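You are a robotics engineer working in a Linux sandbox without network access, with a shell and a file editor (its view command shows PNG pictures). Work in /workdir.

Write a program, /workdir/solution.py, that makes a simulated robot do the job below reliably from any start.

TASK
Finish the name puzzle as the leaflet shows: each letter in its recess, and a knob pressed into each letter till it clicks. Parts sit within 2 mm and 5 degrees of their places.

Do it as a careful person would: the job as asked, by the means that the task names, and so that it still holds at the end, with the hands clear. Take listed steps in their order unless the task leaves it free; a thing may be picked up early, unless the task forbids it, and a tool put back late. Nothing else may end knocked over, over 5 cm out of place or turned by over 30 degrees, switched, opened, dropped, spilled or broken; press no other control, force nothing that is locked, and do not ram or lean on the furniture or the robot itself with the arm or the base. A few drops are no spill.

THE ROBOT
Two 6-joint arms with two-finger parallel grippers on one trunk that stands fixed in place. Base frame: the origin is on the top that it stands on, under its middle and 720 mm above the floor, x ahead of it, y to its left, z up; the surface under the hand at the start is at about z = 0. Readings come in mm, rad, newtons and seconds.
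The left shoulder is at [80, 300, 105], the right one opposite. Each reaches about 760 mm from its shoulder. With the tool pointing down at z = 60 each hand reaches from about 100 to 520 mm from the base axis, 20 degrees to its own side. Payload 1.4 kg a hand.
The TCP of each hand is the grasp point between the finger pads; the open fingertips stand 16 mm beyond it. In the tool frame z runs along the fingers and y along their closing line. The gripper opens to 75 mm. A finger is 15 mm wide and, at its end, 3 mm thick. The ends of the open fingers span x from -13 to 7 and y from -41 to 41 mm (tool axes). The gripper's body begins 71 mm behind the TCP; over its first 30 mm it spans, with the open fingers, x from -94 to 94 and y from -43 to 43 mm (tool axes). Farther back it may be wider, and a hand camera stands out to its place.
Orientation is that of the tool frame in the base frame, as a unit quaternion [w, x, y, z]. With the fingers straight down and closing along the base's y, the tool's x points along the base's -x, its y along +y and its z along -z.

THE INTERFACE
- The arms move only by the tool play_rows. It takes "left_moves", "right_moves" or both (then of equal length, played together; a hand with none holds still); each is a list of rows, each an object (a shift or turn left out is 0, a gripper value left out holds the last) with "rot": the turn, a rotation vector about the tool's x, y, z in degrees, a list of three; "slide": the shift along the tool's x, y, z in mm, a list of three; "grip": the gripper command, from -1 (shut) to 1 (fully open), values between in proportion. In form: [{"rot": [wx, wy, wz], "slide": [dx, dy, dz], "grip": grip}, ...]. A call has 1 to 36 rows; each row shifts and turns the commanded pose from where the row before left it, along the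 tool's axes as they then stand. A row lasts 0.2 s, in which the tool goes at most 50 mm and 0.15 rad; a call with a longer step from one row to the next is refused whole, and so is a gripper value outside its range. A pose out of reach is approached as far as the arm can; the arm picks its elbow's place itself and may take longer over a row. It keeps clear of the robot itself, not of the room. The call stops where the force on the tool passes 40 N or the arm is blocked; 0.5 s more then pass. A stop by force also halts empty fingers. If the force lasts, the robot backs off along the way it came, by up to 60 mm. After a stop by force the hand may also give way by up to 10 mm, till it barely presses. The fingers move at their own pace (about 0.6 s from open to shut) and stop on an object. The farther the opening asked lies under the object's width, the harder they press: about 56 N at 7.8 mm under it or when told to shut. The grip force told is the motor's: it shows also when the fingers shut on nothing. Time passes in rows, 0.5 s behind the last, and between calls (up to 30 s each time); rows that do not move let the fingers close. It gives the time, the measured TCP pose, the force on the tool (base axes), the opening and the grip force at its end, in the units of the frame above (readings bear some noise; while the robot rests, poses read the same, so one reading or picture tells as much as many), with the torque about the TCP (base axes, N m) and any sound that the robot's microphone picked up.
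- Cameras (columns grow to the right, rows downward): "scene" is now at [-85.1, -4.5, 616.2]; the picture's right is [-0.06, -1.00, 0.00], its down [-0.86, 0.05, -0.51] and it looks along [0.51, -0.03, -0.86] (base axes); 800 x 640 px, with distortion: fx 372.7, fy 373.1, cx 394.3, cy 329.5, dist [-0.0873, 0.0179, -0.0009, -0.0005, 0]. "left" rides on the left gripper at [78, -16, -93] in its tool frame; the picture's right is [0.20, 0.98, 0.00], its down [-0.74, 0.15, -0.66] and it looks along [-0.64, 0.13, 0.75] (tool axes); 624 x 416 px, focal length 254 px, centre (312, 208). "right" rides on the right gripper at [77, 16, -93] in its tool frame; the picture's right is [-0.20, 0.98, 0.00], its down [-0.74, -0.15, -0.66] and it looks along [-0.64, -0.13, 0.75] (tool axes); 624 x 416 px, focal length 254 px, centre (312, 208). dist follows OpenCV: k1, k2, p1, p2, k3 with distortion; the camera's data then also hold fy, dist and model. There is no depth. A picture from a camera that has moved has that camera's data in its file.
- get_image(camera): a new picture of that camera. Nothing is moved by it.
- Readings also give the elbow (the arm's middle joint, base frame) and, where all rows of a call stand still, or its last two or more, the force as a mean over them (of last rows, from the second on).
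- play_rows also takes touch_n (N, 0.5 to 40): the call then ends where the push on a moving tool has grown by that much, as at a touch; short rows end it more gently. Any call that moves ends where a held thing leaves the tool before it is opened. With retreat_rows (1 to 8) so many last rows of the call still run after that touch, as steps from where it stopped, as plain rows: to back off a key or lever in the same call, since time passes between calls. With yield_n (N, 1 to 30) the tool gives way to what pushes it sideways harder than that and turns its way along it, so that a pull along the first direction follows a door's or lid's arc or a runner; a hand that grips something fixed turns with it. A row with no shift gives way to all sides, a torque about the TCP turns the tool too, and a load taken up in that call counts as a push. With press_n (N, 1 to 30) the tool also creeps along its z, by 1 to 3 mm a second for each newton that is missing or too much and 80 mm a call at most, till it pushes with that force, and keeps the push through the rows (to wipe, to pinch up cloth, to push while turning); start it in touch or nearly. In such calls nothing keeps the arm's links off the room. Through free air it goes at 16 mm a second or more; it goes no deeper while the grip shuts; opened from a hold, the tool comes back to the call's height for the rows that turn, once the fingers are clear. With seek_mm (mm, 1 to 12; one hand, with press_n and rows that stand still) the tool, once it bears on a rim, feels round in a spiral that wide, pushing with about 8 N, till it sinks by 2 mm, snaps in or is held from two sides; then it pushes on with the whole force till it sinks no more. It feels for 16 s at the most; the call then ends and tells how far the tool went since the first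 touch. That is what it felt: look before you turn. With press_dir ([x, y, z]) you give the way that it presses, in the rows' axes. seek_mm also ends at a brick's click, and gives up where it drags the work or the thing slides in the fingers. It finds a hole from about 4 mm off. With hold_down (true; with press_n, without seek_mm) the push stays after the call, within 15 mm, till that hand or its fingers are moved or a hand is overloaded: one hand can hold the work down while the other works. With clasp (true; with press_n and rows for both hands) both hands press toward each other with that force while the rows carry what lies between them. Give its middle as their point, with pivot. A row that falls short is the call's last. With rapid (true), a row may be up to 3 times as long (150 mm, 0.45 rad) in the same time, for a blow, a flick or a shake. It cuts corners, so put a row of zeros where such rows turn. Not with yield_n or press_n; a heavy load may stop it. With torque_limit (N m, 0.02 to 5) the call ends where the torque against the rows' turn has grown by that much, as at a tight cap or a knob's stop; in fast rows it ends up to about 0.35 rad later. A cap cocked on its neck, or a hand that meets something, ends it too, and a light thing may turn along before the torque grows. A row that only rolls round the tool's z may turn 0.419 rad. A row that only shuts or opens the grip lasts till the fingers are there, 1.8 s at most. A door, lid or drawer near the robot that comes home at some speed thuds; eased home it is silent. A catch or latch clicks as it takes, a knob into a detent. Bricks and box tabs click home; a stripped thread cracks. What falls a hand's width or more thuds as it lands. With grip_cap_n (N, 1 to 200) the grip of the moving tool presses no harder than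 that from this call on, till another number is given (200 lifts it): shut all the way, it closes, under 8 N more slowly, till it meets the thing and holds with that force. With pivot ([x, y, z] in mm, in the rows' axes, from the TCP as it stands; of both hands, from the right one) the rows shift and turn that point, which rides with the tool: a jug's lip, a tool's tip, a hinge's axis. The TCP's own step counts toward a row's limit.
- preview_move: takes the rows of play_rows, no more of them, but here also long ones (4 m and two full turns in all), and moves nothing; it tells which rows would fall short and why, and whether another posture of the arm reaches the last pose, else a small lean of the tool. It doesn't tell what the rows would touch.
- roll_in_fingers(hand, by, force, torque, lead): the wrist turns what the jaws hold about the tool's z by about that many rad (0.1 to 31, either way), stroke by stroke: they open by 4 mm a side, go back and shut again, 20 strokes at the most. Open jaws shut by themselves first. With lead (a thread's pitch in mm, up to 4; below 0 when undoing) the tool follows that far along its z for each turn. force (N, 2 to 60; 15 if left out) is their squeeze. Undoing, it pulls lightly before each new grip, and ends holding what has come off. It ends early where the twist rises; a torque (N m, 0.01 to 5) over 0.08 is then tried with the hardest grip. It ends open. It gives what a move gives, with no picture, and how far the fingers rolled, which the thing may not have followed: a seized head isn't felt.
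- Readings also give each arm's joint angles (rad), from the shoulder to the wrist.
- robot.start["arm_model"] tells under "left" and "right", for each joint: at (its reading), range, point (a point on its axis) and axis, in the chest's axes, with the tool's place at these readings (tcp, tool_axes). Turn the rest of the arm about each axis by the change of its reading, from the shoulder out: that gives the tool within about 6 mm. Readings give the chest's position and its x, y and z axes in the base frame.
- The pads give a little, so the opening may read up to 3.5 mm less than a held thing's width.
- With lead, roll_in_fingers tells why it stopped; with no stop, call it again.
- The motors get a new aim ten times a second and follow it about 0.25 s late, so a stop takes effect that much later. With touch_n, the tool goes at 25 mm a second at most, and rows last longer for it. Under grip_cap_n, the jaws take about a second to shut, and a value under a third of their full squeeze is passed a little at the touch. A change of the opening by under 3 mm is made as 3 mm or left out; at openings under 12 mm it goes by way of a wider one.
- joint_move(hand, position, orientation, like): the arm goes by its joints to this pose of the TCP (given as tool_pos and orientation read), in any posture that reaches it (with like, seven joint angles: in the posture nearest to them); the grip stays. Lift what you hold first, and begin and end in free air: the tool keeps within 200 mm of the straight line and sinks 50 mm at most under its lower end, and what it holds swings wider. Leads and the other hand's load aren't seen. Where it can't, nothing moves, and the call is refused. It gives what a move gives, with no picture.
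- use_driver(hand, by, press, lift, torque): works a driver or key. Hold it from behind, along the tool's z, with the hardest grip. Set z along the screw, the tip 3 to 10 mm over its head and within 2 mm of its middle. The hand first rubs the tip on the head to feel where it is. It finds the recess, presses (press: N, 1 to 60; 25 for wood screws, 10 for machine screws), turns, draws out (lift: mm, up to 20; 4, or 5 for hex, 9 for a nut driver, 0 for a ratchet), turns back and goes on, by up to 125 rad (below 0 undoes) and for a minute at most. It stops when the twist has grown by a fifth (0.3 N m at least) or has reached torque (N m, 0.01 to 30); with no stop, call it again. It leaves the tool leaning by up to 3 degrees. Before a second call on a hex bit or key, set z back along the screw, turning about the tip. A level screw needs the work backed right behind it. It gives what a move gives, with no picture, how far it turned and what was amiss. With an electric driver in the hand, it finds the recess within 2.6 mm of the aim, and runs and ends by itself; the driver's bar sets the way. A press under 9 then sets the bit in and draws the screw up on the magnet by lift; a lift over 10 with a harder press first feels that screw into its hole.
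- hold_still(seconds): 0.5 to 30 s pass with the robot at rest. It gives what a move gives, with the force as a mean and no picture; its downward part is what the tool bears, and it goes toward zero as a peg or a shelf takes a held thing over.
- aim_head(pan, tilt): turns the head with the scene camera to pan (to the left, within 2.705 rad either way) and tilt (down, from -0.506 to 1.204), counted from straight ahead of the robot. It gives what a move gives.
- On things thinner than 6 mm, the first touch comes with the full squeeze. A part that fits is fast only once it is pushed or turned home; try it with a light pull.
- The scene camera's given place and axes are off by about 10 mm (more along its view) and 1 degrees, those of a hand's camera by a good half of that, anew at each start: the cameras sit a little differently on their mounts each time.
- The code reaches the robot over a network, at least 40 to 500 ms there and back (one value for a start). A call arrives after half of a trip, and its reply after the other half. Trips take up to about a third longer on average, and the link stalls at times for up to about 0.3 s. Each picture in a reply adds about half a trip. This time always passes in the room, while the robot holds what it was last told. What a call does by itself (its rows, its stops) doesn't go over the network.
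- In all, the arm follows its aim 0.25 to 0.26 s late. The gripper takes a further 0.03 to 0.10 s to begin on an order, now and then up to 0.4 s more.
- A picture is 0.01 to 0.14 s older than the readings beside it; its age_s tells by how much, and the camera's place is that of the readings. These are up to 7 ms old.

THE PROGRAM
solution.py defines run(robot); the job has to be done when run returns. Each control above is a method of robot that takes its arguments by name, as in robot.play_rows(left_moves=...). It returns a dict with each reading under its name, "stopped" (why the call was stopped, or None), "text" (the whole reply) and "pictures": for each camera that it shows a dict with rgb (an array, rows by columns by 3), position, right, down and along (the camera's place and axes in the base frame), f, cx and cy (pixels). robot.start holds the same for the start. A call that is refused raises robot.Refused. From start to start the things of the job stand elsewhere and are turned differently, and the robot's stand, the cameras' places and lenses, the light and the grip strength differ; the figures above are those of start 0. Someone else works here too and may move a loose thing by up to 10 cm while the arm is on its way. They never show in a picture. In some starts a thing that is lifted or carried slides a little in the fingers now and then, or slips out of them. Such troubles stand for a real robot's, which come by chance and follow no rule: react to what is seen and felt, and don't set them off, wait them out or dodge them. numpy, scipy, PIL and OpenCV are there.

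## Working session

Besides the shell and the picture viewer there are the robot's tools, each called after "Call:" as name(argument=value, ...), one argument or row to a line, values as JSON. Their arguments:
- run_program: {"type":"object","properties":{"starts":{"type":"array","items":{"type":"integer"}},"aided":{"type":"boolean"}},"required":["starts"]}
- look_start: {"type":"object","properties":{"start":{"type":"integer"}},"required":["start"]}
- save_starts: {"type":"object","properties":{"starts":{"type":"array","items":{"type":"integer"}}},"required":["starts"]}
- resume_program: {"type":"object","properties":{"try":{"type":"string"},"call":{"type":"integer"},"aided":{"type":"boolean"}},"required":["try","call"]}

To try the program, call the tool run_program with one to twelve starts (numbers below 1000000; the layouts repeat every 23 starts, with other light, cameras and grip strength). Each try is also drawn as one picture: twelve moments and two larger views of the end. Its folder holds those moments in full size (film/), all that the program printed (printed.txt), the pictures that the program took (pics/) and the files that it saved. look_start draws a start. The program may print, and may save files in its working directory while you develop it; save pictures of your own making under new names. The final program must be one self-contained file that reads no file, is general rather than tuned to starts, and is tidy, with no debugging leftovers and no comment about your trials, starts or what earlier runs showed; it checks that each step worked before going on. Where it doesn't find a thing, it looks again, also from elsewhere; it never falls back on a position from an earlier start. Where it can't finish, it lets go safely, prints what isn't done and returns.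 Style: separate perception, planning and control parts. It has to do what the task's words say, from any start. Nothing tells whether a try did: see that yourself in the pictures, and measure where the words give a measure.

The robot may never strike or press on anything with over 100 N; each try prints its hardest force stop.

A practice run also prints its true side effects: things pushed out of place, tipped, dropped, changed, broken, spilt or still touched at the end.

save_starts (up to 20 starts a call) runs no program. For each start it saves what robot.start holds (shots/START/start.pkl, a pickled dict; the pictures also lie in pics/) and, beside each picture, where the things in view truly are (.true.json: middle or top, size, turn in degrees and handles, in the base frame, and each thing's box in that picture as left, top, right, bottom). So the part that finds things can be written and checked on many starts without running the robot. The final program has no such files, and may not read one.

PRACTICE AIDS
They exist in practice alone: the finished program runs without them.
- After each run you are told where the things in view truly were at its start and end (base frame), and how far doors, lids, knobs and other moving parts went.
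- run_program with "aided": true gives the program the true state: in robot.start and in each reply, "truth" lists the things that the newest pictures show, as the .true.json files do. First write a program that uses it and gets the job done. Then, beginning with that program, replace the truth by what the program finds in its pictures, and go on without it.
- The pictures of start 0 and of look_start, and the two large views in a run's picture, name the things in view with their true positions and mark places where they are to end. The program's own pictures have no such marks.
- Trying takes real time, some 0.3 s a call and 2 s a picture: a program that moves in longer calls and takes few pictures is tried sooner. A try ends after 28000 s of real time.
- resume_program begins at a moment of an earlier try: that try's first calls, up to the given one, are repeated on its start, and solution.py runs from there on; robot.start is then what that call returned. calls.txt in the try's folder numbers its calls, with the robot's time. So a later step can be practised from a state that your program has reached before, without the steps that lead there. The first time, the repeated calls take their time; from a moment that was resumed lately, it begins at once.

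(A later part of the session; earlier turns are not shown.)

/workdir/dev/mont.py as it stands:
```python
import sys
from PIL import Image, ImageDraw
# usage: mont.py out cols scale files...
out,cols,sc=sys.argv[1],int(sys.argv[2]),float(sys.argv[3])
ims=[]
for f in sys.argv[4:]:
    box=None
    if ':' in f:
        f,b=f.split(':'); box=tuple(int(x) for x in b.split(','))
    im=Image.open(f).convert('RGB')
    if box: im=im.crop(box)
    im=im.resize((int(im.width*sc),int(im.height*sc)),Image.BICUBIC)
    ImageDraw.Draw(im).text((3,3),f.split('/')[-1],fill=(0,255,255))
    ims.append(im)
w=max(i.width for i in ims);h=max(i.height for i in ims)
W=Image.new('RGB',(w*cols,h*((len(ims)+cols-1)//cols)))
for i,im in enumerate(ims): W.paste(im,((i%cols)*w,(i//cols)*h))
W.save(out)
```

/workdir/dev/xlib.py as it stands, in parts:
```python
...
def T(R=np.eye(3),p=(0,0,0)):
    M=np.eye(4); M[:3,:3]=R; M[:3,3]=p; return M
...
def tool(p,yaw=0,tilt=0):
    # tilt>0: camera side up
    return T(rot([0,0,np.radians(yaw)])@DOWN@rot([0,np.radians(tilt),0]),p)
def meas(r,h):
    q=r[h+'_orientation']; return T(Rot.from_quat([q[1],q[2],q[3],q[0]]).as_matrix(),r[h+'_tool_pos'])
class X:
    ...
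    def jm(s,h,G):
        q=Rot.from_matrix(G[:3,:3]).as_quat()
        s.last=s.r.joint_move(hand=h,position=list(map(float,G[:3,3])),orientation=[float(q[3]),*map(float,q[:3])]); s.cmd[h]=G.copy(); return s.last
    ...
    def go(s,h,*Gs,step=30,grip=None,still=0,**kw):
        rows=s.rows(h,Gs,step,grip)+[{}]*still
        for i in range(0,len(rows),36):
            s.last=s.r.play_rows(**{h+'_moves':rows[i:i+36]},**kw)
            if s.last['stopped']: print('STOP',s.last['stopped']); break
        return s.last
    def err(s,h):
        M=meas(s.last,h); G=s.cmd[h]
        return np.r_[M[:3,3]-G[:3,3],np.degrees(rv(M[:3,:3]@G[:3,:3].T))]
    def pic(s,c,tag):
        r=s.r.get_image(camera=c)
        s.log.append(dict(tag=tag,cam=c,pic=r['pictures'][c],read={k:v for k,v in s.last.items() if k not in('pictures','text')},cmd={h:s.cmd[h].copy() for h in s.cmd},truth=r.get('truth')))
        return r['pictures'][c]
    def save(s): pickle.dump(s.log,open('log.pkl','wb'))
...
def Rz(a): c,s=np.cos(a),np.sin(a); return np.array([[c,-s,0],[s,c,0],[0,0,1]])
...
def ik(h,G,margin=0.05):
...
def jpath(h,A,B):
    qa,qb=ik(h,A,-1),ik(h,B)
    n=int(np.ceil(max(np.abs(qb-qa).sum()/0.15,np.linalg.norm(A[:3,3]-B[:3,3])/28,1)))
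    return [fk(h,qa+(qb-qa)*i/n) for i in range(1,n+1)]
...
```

```bash
cd /workdir; d=$(ls -d runs/*/ | tail -1); echo $d; head -14 $d/printed.txt; cat > dev/dump.py <<'E'
import pickle,sys,os
from PIL import Image
d=sys.argv[1]; L=pickle.load(open(d+'/log.pkl','rb')); os.makedirs(d+'/v',exist_ok=True)
for l in L: Image.fromarray(l['pic']['rgb']).save(f"{d}/v/{l['tag']}.png")
print([l['tag'] for l in L])
E
python3 dev/dump.py $d; python3 dev/mont.py dev/m1.png 3 0.7 $d/v/show*
```

```text
runs/006_start11/
base-180 [-0.7   0.4   4.7   1.03  0.    0.34] [0.2, 0.1, 0.4]
base-110 [-0.2   1.9   4.8   1.15  0.11  0.34] [-0.1, -1.3, 1.9]
base-40 [0.   2.   6.2  1.26 0.23 0.34] [-0.2, -0.1, 1.3]
basefar [-1.8   2.6  -9.5   0.    1.6   0.11] [-0.2, -0.6, -1.0]
baseT1 [-0.4   0.5   3.4   0.83  0.07 -0.73] [0.1, -0.3, 0.6]
baseT2 [ 2.6  -0.8   8.    0.21 -1.02 -0.72] [0.0, 0.1, 1.4]
baseU [ 0.4  -1.4   3.5  -0.6  -0.68  0.58] [-0.6, 0.7, 0.9]
H0 [ 0.6   3.6   5.    0.57 -0.57 -0.34] [0.3, 1.6, 1.8]
H90 [-1.2   0.1   3.1   0.76 -0.4  -0.66] [0.1, 0.5, 1.4]
H-100 [ 0.7  -2.5   3.4  -0.77 -0.18  0.64] [0.1, -0.3, 1.2]
A0 [ 0.8   1.7   3.7   0.73 -0.24 -0.87] [-0.7, -0.3, 1.4]
A90 [-1.    0.4   1.6   0.58  0.03 -1.  ] [-0.7, 0.9, 1.2]
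A-70 [-0.2  -0.8   2.2  -0.6  -0.46  0.78] [-0.1, 0.3, 1.7]
right hand out of reach, approached as far as the arm can row 15 (row 15: the arm would meet the robot's body; short by 7.0 mm and 0.0 rad)
['base-180', 'base-110', 'base-40', 'basefar', 'baseT1', 'baseT2', 'baseU', 'H0', 'H90', 'H-100', 'A0', 'A90', 'A-70', 'E0', 'E70', 'E-80', 'rest', 'Z0', 'Z60', 'Z-110', 'L0', 'L80', 'L-110', 'knob0', 'knob60', 'knob-60', 'knob25', 'knob-100', 'baseL90', 'baseL20', 'baseLT', 'rest', 'open0.5', 'open0', 'open-0.5', 'open-1', 'show0_1', 'show0_-1', 'show2_1', 'show2_-1', 'show3_1', 'show3_-1']
```

View /workdir/dev/m1.png

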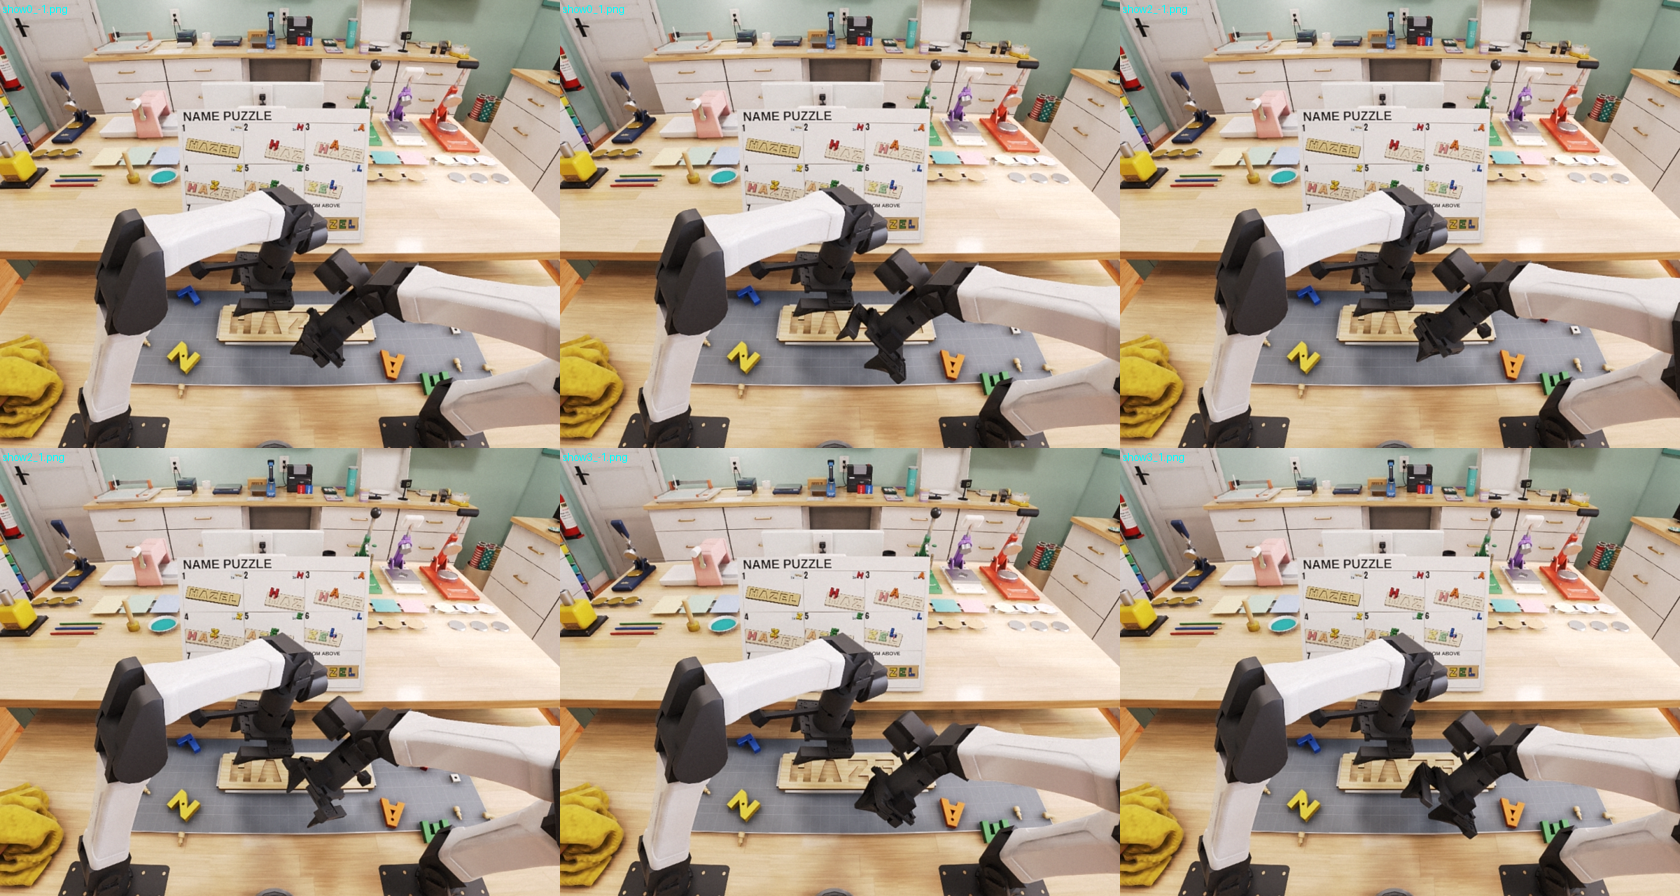

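```bash
cd /workdir; cat > dev/e2.py <<'E'
def side(roll,p=(150,60,400)):
    return T(np.array([[1,0,0],[0,0,1],[0,-1,0.]])@Rz(np.radians(roll)),p)
SHOW=[(r,side(r)) for r in (0,-45,-90,-135,-180)]
def run(robot):
    x=X(robot)
    try:
        x.jm('right',tool([250,-330,130])); x.jm('left',tool([230,400,140],40))
        for g in (0.5,0,-0.5,-0.65,-1,1):
            r=x.go('right',tool([250,-330,130],0),grip=g,still=4); x.pic('right',f'open{g}')
        robot.aim_head(pan=-0.25,tilt=0.75)
        x.jm('right',tool([200,-200,200],45,-45))
        for i,G in SHOW:
            r=x.jm('right',G); print(i,x.err('right'))
            for g in (1,-1):
                x.go('right',G,grip=g,still=4); x.pic('scene',f'show{i}_{g}')
        x.go('right',G,grip=1,still=4)
        x.jm('right',tool([200,-200,200],45,-45))
        x.jm('right',tool([200,-60,130],0))
        robot.aim_head(pan=0,tilt=1.0)
        # left camera looks at the right wrist from the side
        x.jm('left',tool([200,280,140],0))
        for k,G in enumerate([tool([220,130,140],-90,-35),tool([220,160,260],-90,-45)]):
            x.jm('left',G); print(x.err('left'))
            for yaw in (0,90,-30):
                r=x.go('right',*jpath('right',x.cmd['right'],tool([200,-60,130],yaw)),still=2); print(x.err('right')); x.pic('left',f'wrist{k}_{yaw}')
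    finally: x.save()
E
cat dev/xlib.py dev/e2.py > solution.py; python3 -c "
from solution import *
for i,G in SHOW: print(ik('right',G))
for G in [tool([220,130,140],-90,-35),tool([220,160,260],-90,-45),tool([230,400,140],40),tool([200,280,140],0)]: print(ik('left',G))
for yaw in (0,90,-30): print(ik('right',tool([200,-60,130],yaw)))
"; d=runs/006_start11/v;  python3 dev/mont.py dev/m1.png 3 1 $d/base-180.png $d/baseT1.png $d/baseU.png $d/H90.png $d/A90.png $d/E70.png $d/Z60.png $d/L80.png $d/knob0.png
```

```text
[ 1.34 -0.55  2.08  0.04  0.23  1.57]
None
None
None
[ 0.97 -0.41  2.01 -0.03  0.61 -1.57]
[-0.61 -0.41  2.13  1.04 -0.49 -0.87]
None
[ 0.56 -0.12  1.88  1.38 -0.    0.14]
[-0.11 -0.33  2.04  1.43 -0.    0.11]
[ 0.92  0.11  1.68  1.34 -0.   -0.92]
[ 1.11  0.17  1.62  1.35 -0.    0.46]
[ 0.89  0.04  1.77  1.34 -0.   -1.41]
```

View /workdir/dev/m1.png

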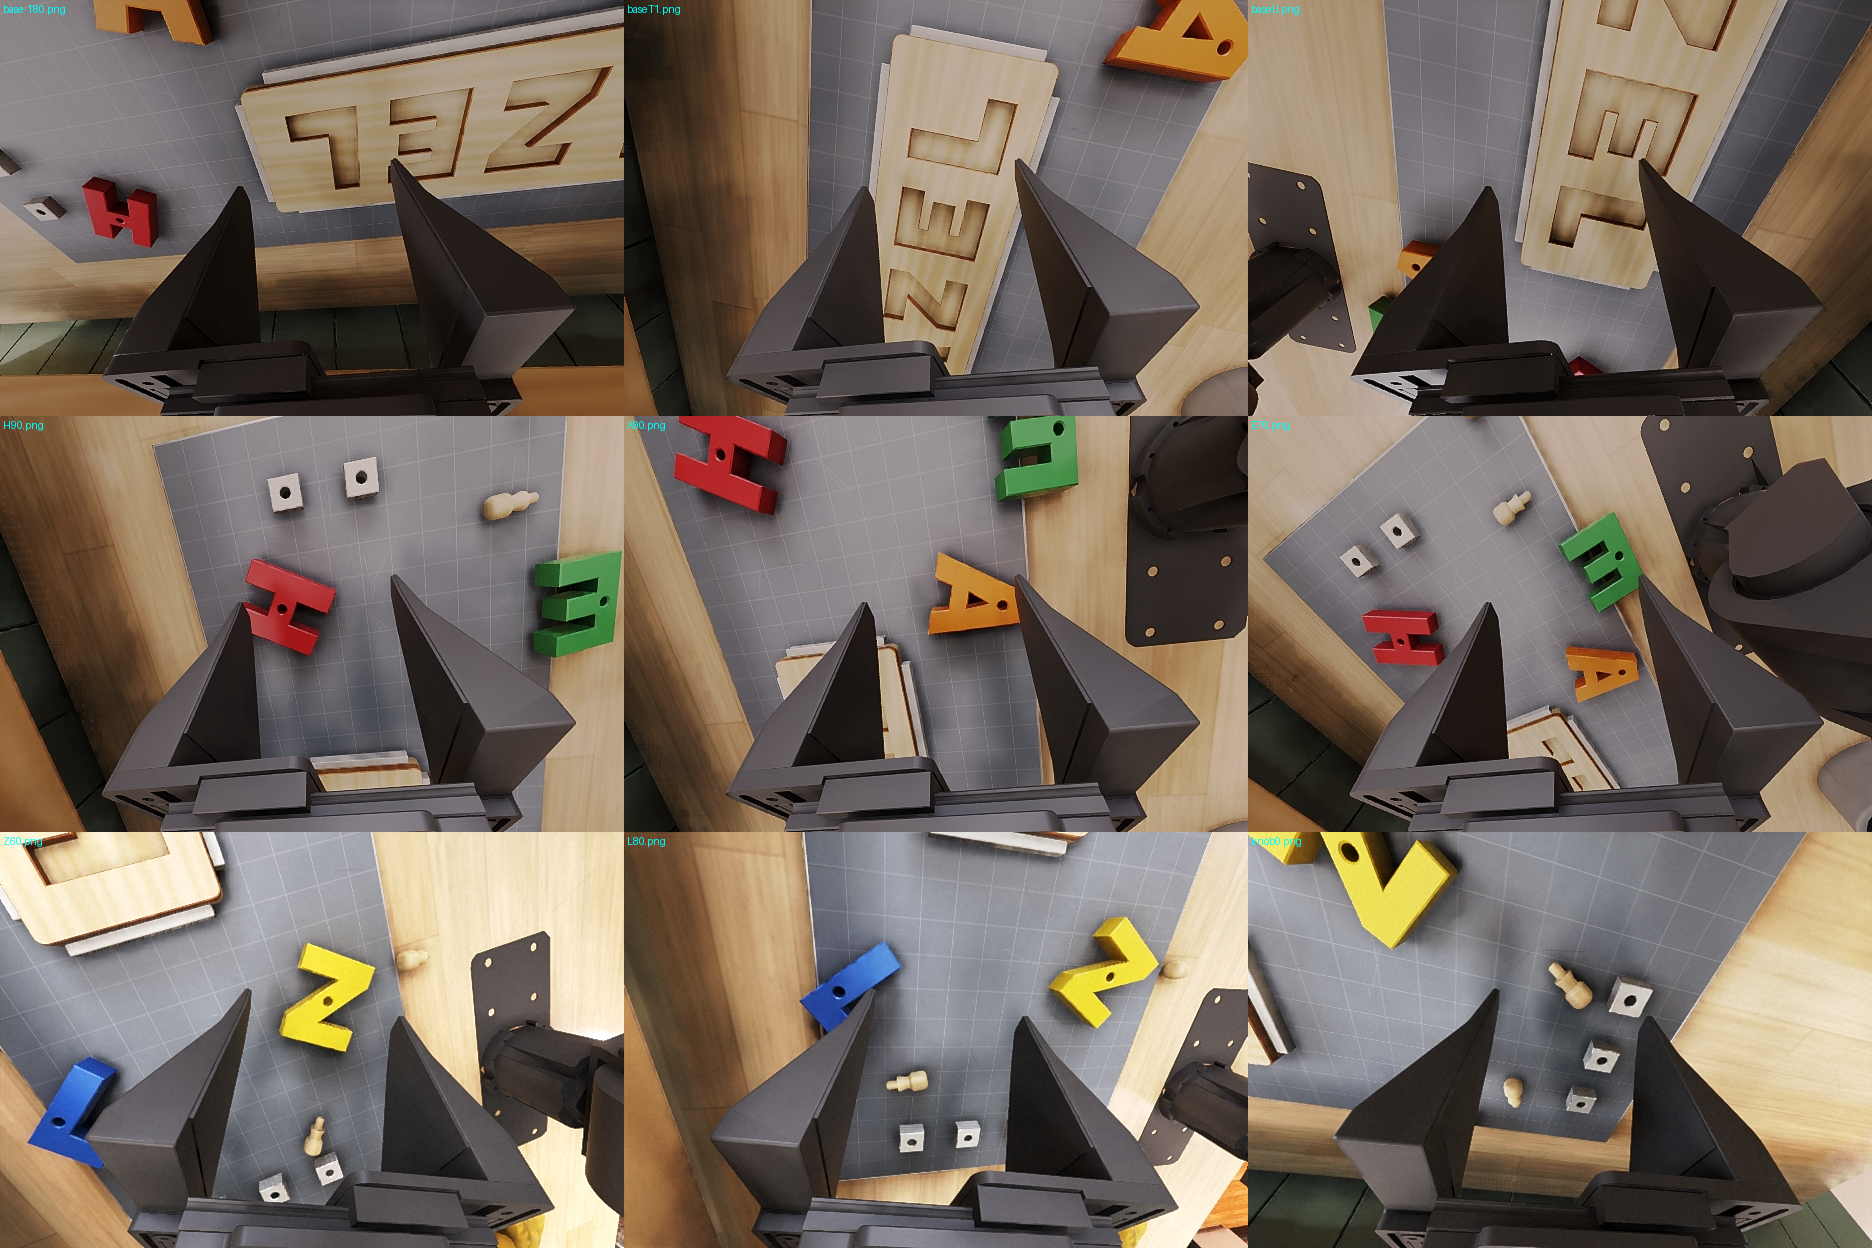

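```bash
cd /workdir; sed -i 's/for r in (0,-45,-90,-135,-180)/for r in (0,30,90,150,180)/; s/tool(\[220,130,140\],-90,-35),tool(\[220,160,260\],-90,-45)/tool([200,110,140],-90,-35),tool([200,130,210],-90,-50)/' dev/e2.py; cat dev/xlib.py dev/e2.py > solution.py; python3 -c "
from solution import *
for i,G in SHOW: print(ik('right',G))
for G in [tool([200,110,140],-90,-35),tool([200,130,210],-90,-50)]: print(ik('left',G))"
```

```text
[ 1.34 -0.55  2.08  0.04  0.23  1.57]
[ 1.31 -0.52  1.97  0.11  0.26  1.05]
[ 1.14 -0.44  1.84  0.17  0.43  0.  ]
[ 0.99 -0.4   1.91  0.06  0.58 -1.05]
[ 0.97 -0.41  2.01 -0.03  0.61 -1.57]
[-0.75 -0.44  2.15  0.98 -0.43 -0.72]
[-0.47 -0.54  2.01  1.18 -0.75 -0.9 ]
```

Call:
run_program(
  starts=[24],
)

```text
start 24: the program ran to its end; ended at 85 s after 60 calls; force stops 0; side effects: none; picture: runs/007_start24/film.png
truly, at the start (base frame, mm): puzzle letter middle [335.0, -305.0, 14.0], turned -12.0 degrees; puzzle letter middle [289.0, -478.0, 12.0], turned -33.0 degrees; puzzle letter middle [177.0, 257.0, 14.0], turned -145.0 degrees; puzzle letter middle [198.0, -395.0, 14.0], turned 47.0 degrees; puzzle letter middle [376.0, 191.0, 14.0], turned -93.0 degrees; puzzle knob middle [391.0, 340.0, 12.0], turned -44.0 degrees; puzzle knob middle [239.0, 159.0, 12.0], turned 124.0 degrees; puzzle knob middle [303.0, 264.0, 12.0], turned 87.0 degrees; puzzle knob middle [371.0, -122.0, 12.0], turned -63.0 degrees; puzzle knob middle [188.0, -280.0, 12.0], turned 170.0 degrees; name puzzle base middle [295.0, -50.0, 12.0], turned -90.0 degrees; project board middle [275.0, -50.0, 8.0], turned -90.0 degrees; leaflet middle [528.0, -99.0, 273.0], turned -94.0 degrees; yellow t-shirt middle [140.0, 540.0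, 32.0], its own corners (two of the hem, then the upper outer ends) [[144.0, 461.0, 1.0], [141.0, 533.0, 1.0], [244.0, 579.0, 1.0], [65.0, 479.0, 1.0]], the middle of its top edge [165.0, 634.0, 2.0], 21% lying open; filled resin mould middle [700.0, 230.0, 146.0], turned 90.0 degrees; dish of teal paint middle [710.0, 340.0, 148.0], turned 90.0 degrees
truly, at the end (base frame, mm): puzzle letter middle [335.0, -305.0, 14.0], turned -12.0 degrees; puzzle letter middle [289.0, -478.0, 12.0], turned -33.0 degrees; puzzle letter middle [177.0, 257.0, 14.0], turned -145.0 degrees; puzzle letter middle [198.0, -395.0, 14.0], turned 47.0 degrees; puzzle letter middle [376.0, 191.0, 14.0], turned -93.0 degrees; puzzle knob middle [391.0, 340.0, 12.0], turned -44.0 degrees; puzzle knob middle [239.0, 159.0, 12.0], turned 124.0 degrees; puzzle knob middle [371.0, -122.0, 12.0], turned -63.0 degrees; puzzle knob middle [188.0, -280.0, 12.0], turned 170.0 degrees; project board middle [275.0, -50.0, 8.0], turned -90.0 degrees; name puzzle base middle [295.0, -50.0, 12.0], turned -90.0 degrees; leaflet middle [528.0, -99.0, 273.0], turned -94.0 degrees; yellow t-shirt middle [140.0, 540.0, 32.0], its own corners (two of the hem, then the upper outer ends) [[144.0, 461.0, 1.0], [141.0, 533.0, 1.0], [244.0, 579.0, 1.0], [65.0, 479.0, 1.0]], the middle of its top edge [165.0, 634.0, 2.0], 21% lying open
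0 [ 1.6  -1.3  -7.4  -0.97  0.41 -0.24]
30 [-1.2  -0.1  -1.    0.14 -0.59 -0.12]
90 [-0.7  -0.3  -1.5   0.34 -0.34 -0.  ]
150 [-2.5  -1.5   2.7  -0.04 -0.51  0.16]
180 [-0.1   1.9  -0.2  -0.32 -0.08 -0.41]
[ 2.1   1.2   0.7   0.72 -0.09  1.05]
[ 0.1  -0.3  -0.5   0.57 -0.23  0.11]
[ 0.7  -2.2  -0.6   0.32  0.16 -0.65]
[ 0.2   2.   -1.1  -0.3   0.2   0.45]
[ 1.8   0.   -5.    0.68  0.25  0.15]
[ 0.4  -2.2  -0.8  -0.11  0.11 -0.69]
[-0.1  -1.2  -0.2   0.32 -0.16 -0.65]
[ 0.3   1.4  -1.   -0.08  0.14  0.68]
```

```bash
cd /workdir; d=$(ls -d runs/*/ | tail -1); python3 dev/dump.py $d; python3 dev/mont.py dev/m1.png 3 0.75 $d/v/show{0,90,180}_1.png $d/v/wrist*
```

```text
['open0.5', 'open0', 'open-0.5', 'open-0.65', 'open-1', 'open1', 'show0_1', 'show0_-1', 'show30_1', 'show30_-1', 'show90_1', 'show90_-1', 'show150_1', 'show150_-1', 'show180_1', 'show180_-1', 'wrist0_0', 'wrist0_90', 'wrist0_-30', 'wrist1_0', 'wrist1_90', 'wrist1_-30']
```

View /workdir/dev/m1.png

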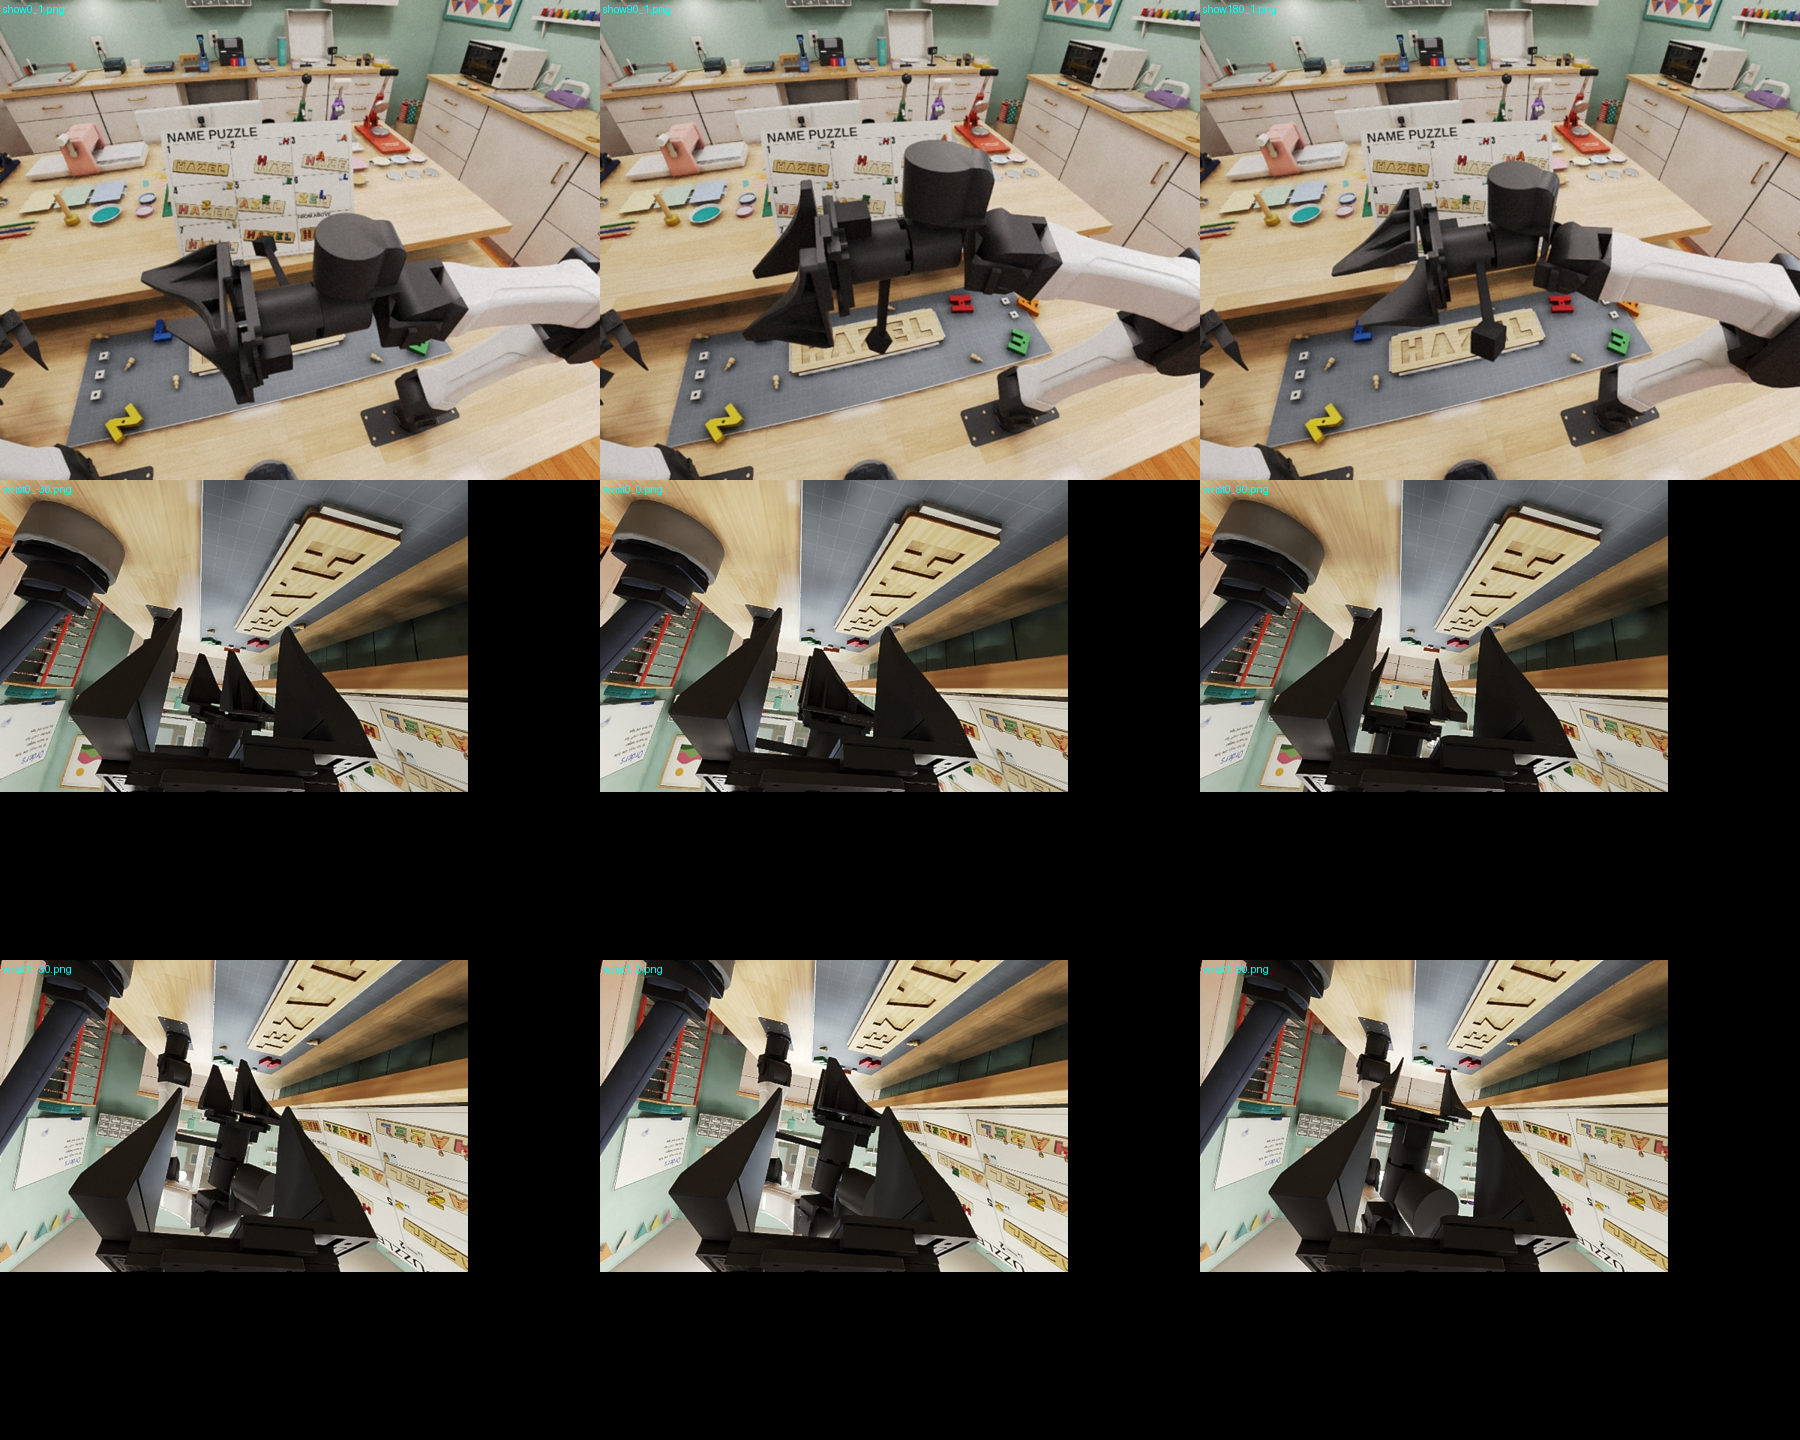

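```bash
cd /workdir; cat >> dev/xlib.py <<'E'
def proj(pic,P):
    P=np.asarray(P,float); d=P-pic['position']; x=d@pic['right']/(d@pic['along']); y=d@pic['down']/(d@pic['along'])
    if 'dist' in pic:
        k1,k2,p1,p2,k3=pic['dist']; r2=x*x+y*y; g=1+k1*r2+k2*r2*r2
        x,y=x*g+2*p1*x*y+p2*(r2+2*x*x),y*g+p1*(r2+2*y*y)+2*p2*x*y
    return pic['cx']+pic['f']*x,pic['cy']+pic.get('fy',pic['f'])*y
E
python3 - <<'E'
import sys; sys.path.insert(0,'dev')
from xlib import *
import cv2
from PIL import Image
L={l['tag']:l for l in pickle.load(open('runs/007_start24/log.pkl','rb'))}
out=[]
S=2.6
for tag,ax,c in (('show150_-1',0,0),('show150_1',0,0),('show30_1',1,-35),('show30_-1',1,-35)):
    l=L[tag]; M=meas(l['read'],'right')
    A,Z=np.meshgrid(np.arange(110,-150,-1/S),np.arange(40,-290,-1/S),indexing='ij')
    P=np.dstack([A,np.full_like(A,c),Z]) if ax==0 else np.dstack([np.full_like(A,c),A,Z])
    u,v=proj(l['pic'],P@M[:3,:3].T+M[:3,3])
    im=cv2.remap(l['pic']['rgb'],u.astype('f4'),v.astype('f4'),cv2.INTER_CUBIC)
    im=(255*(im/255.)**0.6).astype('u1')
    for a in range(-140,110,20):
        for z in range(-280,40,20): cv2.circle(im,(int((40-z)*S),int((110-a)*S)),1,(255,0,0),-1)
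        cv2.putText(im,str(a),(0,int((110-a)*S)+4),0,0.4,(255,0,0))
    for z in range(-280,40,40): cv2.putText(im,str(z),(int((40-z)*S)-10,12),0,0.4,(255,0,0))
    out.append(im)
Image.fromarray(np.vstack([np.hstack(out[:2]),np.hstack(out[2:])])).save('dev/m1.png')
E
```

```text
(no output)
```

View /workdir/dev/m1.png

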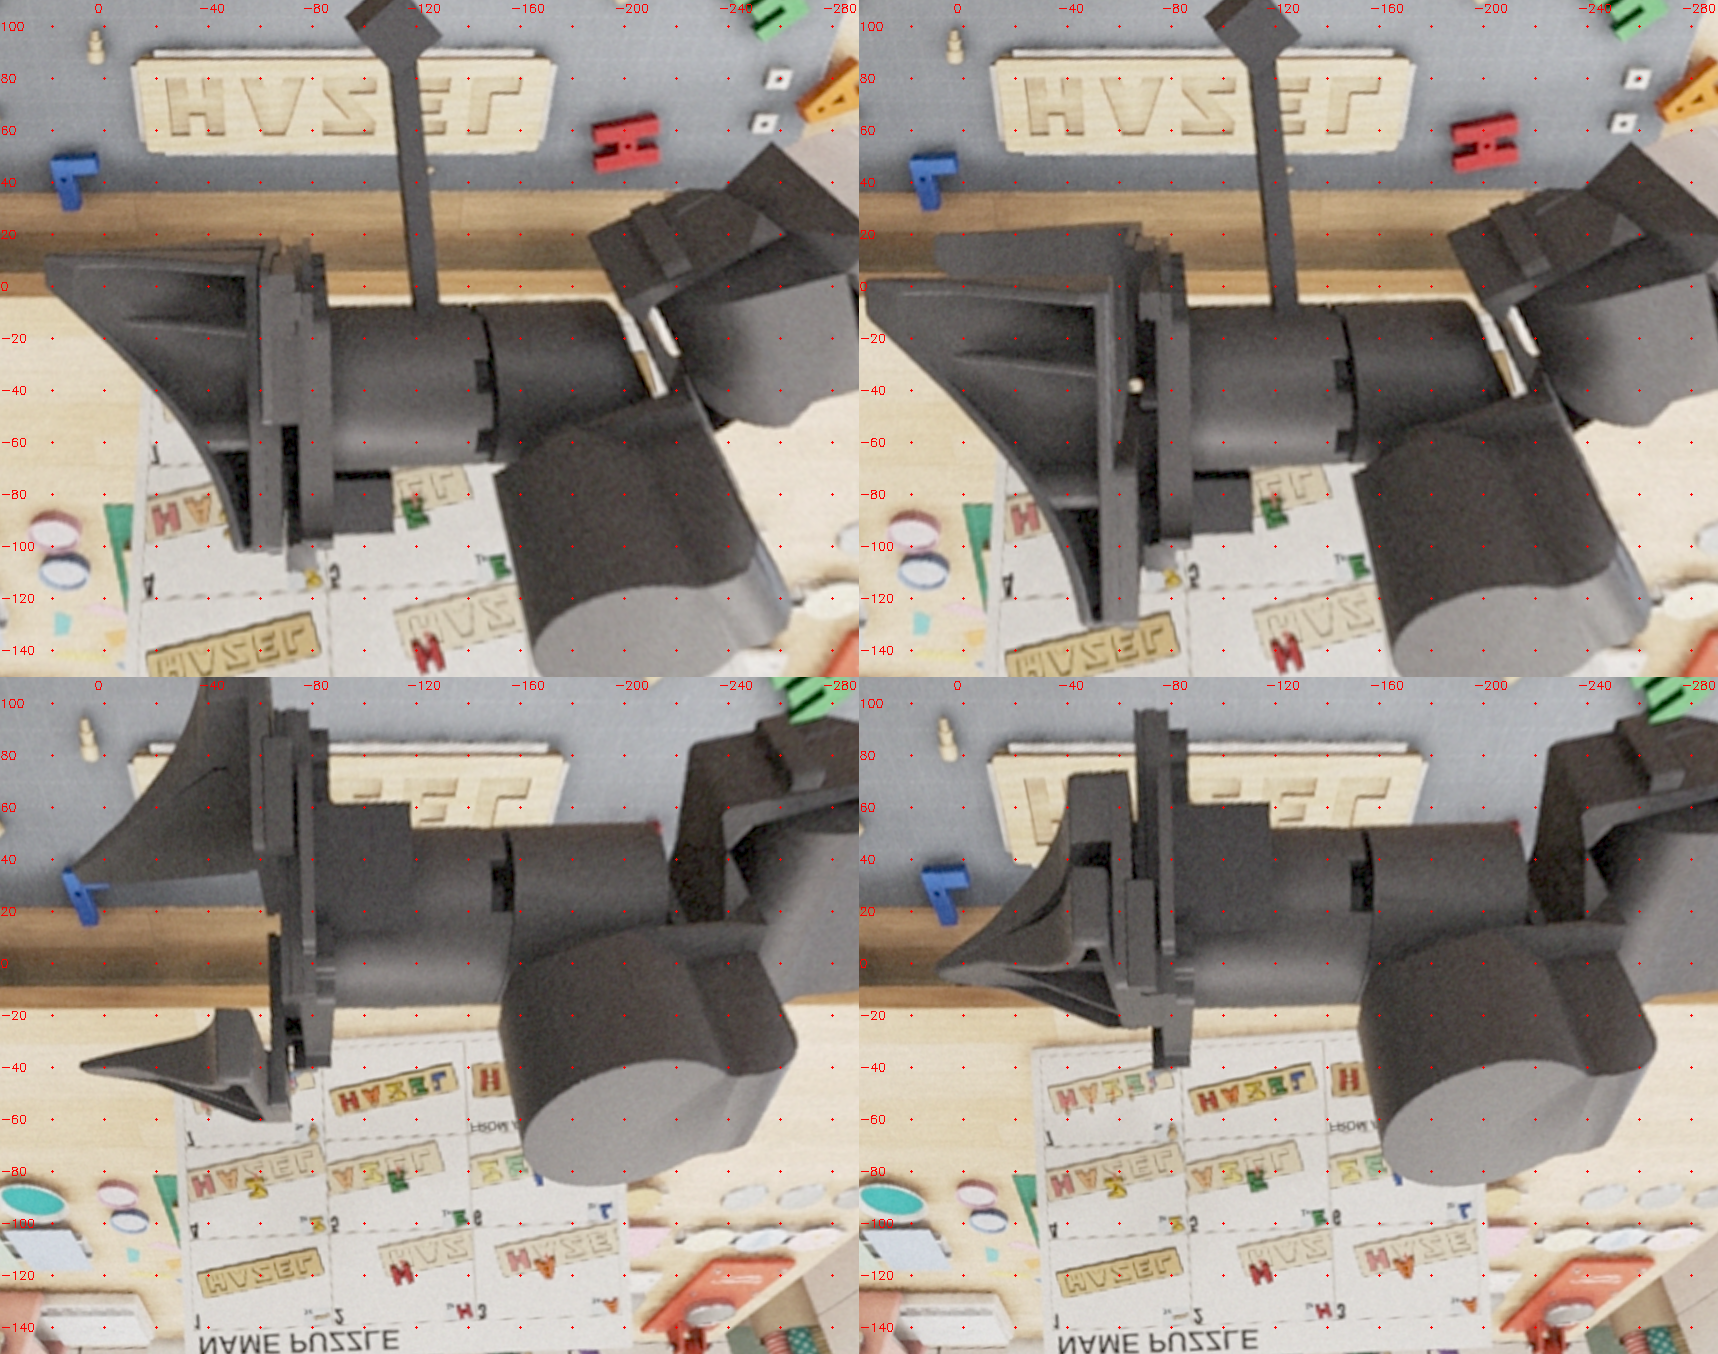

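```bash
cd /workdir; d=runs/006_start11/v; python3 dev/mont.py dev/m1.png 3 4 $d/baseT1.png:260,80,410,200 $d/base-180.png:380,60,530,180 $d/H90.png:220,130,370,250 $d/knob0.png:280,100,430,220 $d/L80.png:220,210,370,330 $d/A90.png:280,120,430,240
```

```text
(no output)
```

View /workdir/dev/m1.png

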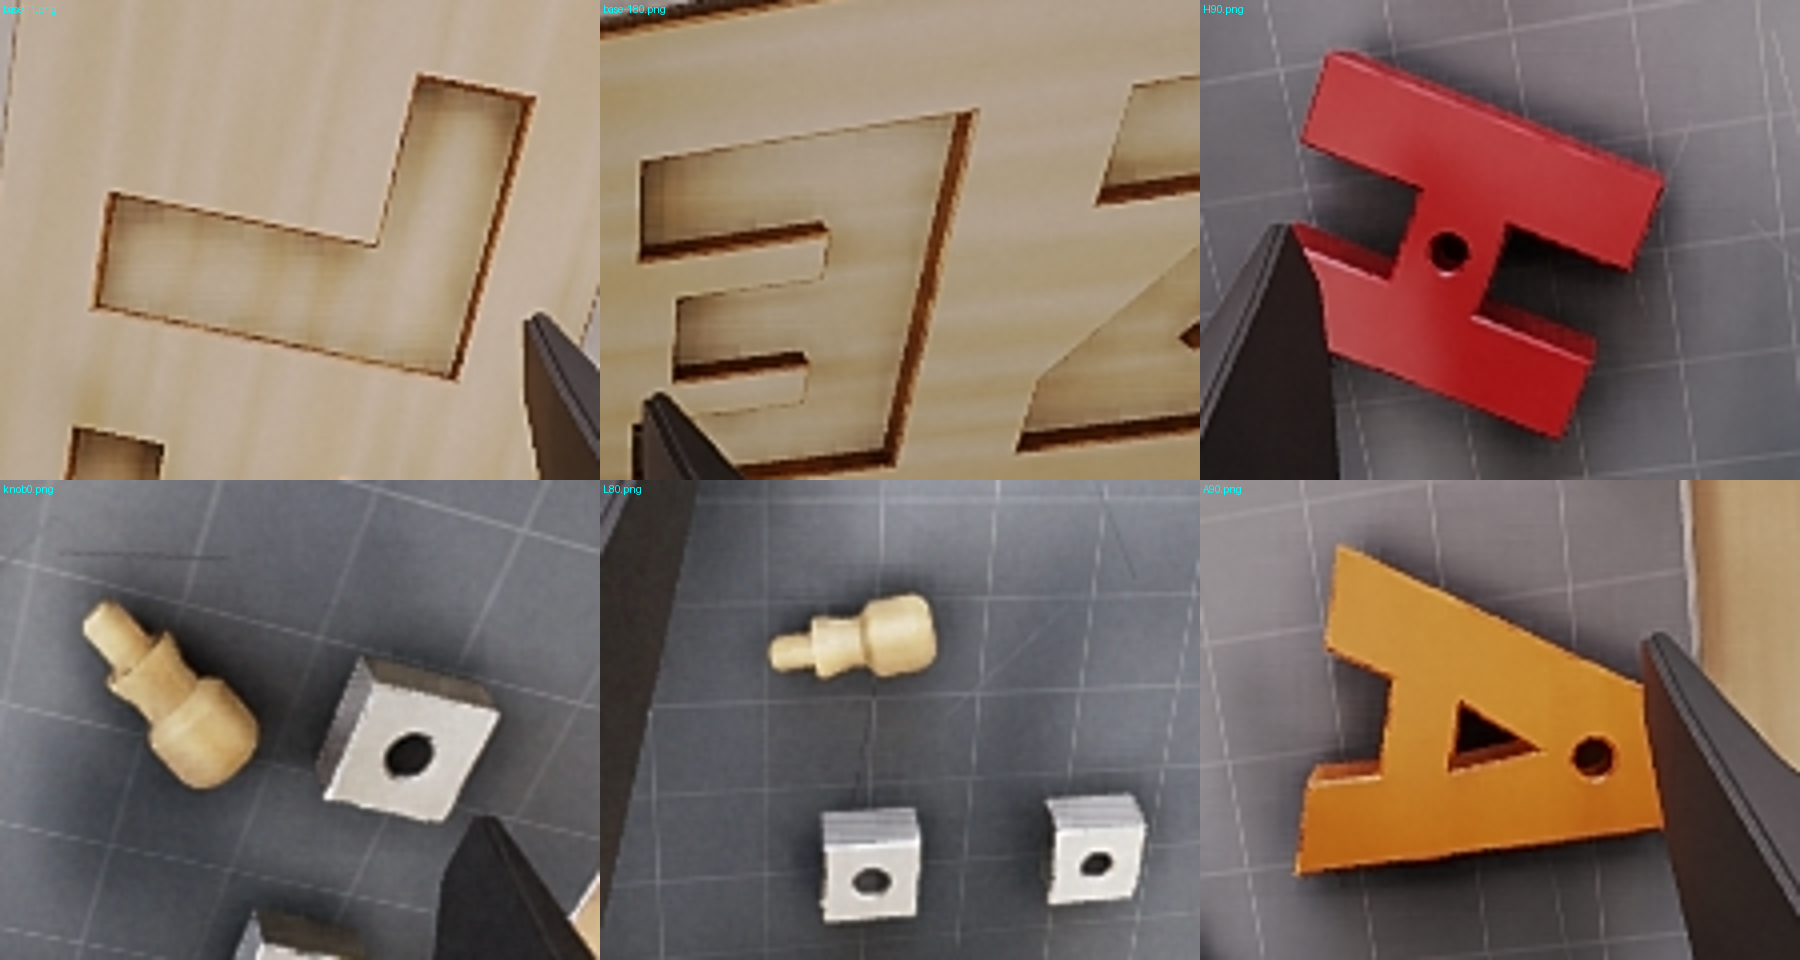

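```bash
cd /workdir; python3 - <<'E'
import sys; sys.path.insert(0,'dev')
from xlib import *
import cv2
from PIL import Image
L={l['tag']:l for l in pickle.load(open('runs/006_start11/log.pkl','rb'))}
def rect(tag,c,yaw,z,w,h,S):
    l=L[tag]
    V,U=np.meshgrid(np.arange(h,-h,-1/S),np.arange(-w,w,1/S),indexing='ij')
    P=np.dstack([U,V,np.zeros_like(U)])@Rz(np.radians(yaw)).T+[c[0],c[1],z]
    u,v=proj(l['pic'],P)
    im=cv2.remap(l['pic']['rgb'],u.astype('f4'),v.astype('f4'),cv2.INTER_CUBIC)
    for a in range(-w,w,10):
        for b in range(-h,h,10): cv2.circle(im,(int((a+w)*S),int((h-b)*S)),2 if a%50==0 and b%50==0 else 1,(0,0,255),-1)
    cv2.putText(im,tag,(2,14),0,0.5,(255,0,0))
    return im
o=[rect(t,(295,-50),-90,18,190,60,4.5) for t in ('base-40','basefar')]
ls=[rect(t,c,y,21,40,40,4.275) for t,c,y in (('H90',(329,-357),-120),('A90',(190,-249),74),('Z60',(211,195),-35),('E70',(151,-333),2),('L-110',(366,216),127))]
W=min(o[0].shape[1],np.hstack(ls).shape[1])
Image.fromarray(np.vstack([a[:,:W] for a in o+[np.hstack(ls)]])).save('dev/m1.png')
E
```

```text
(no output)
```

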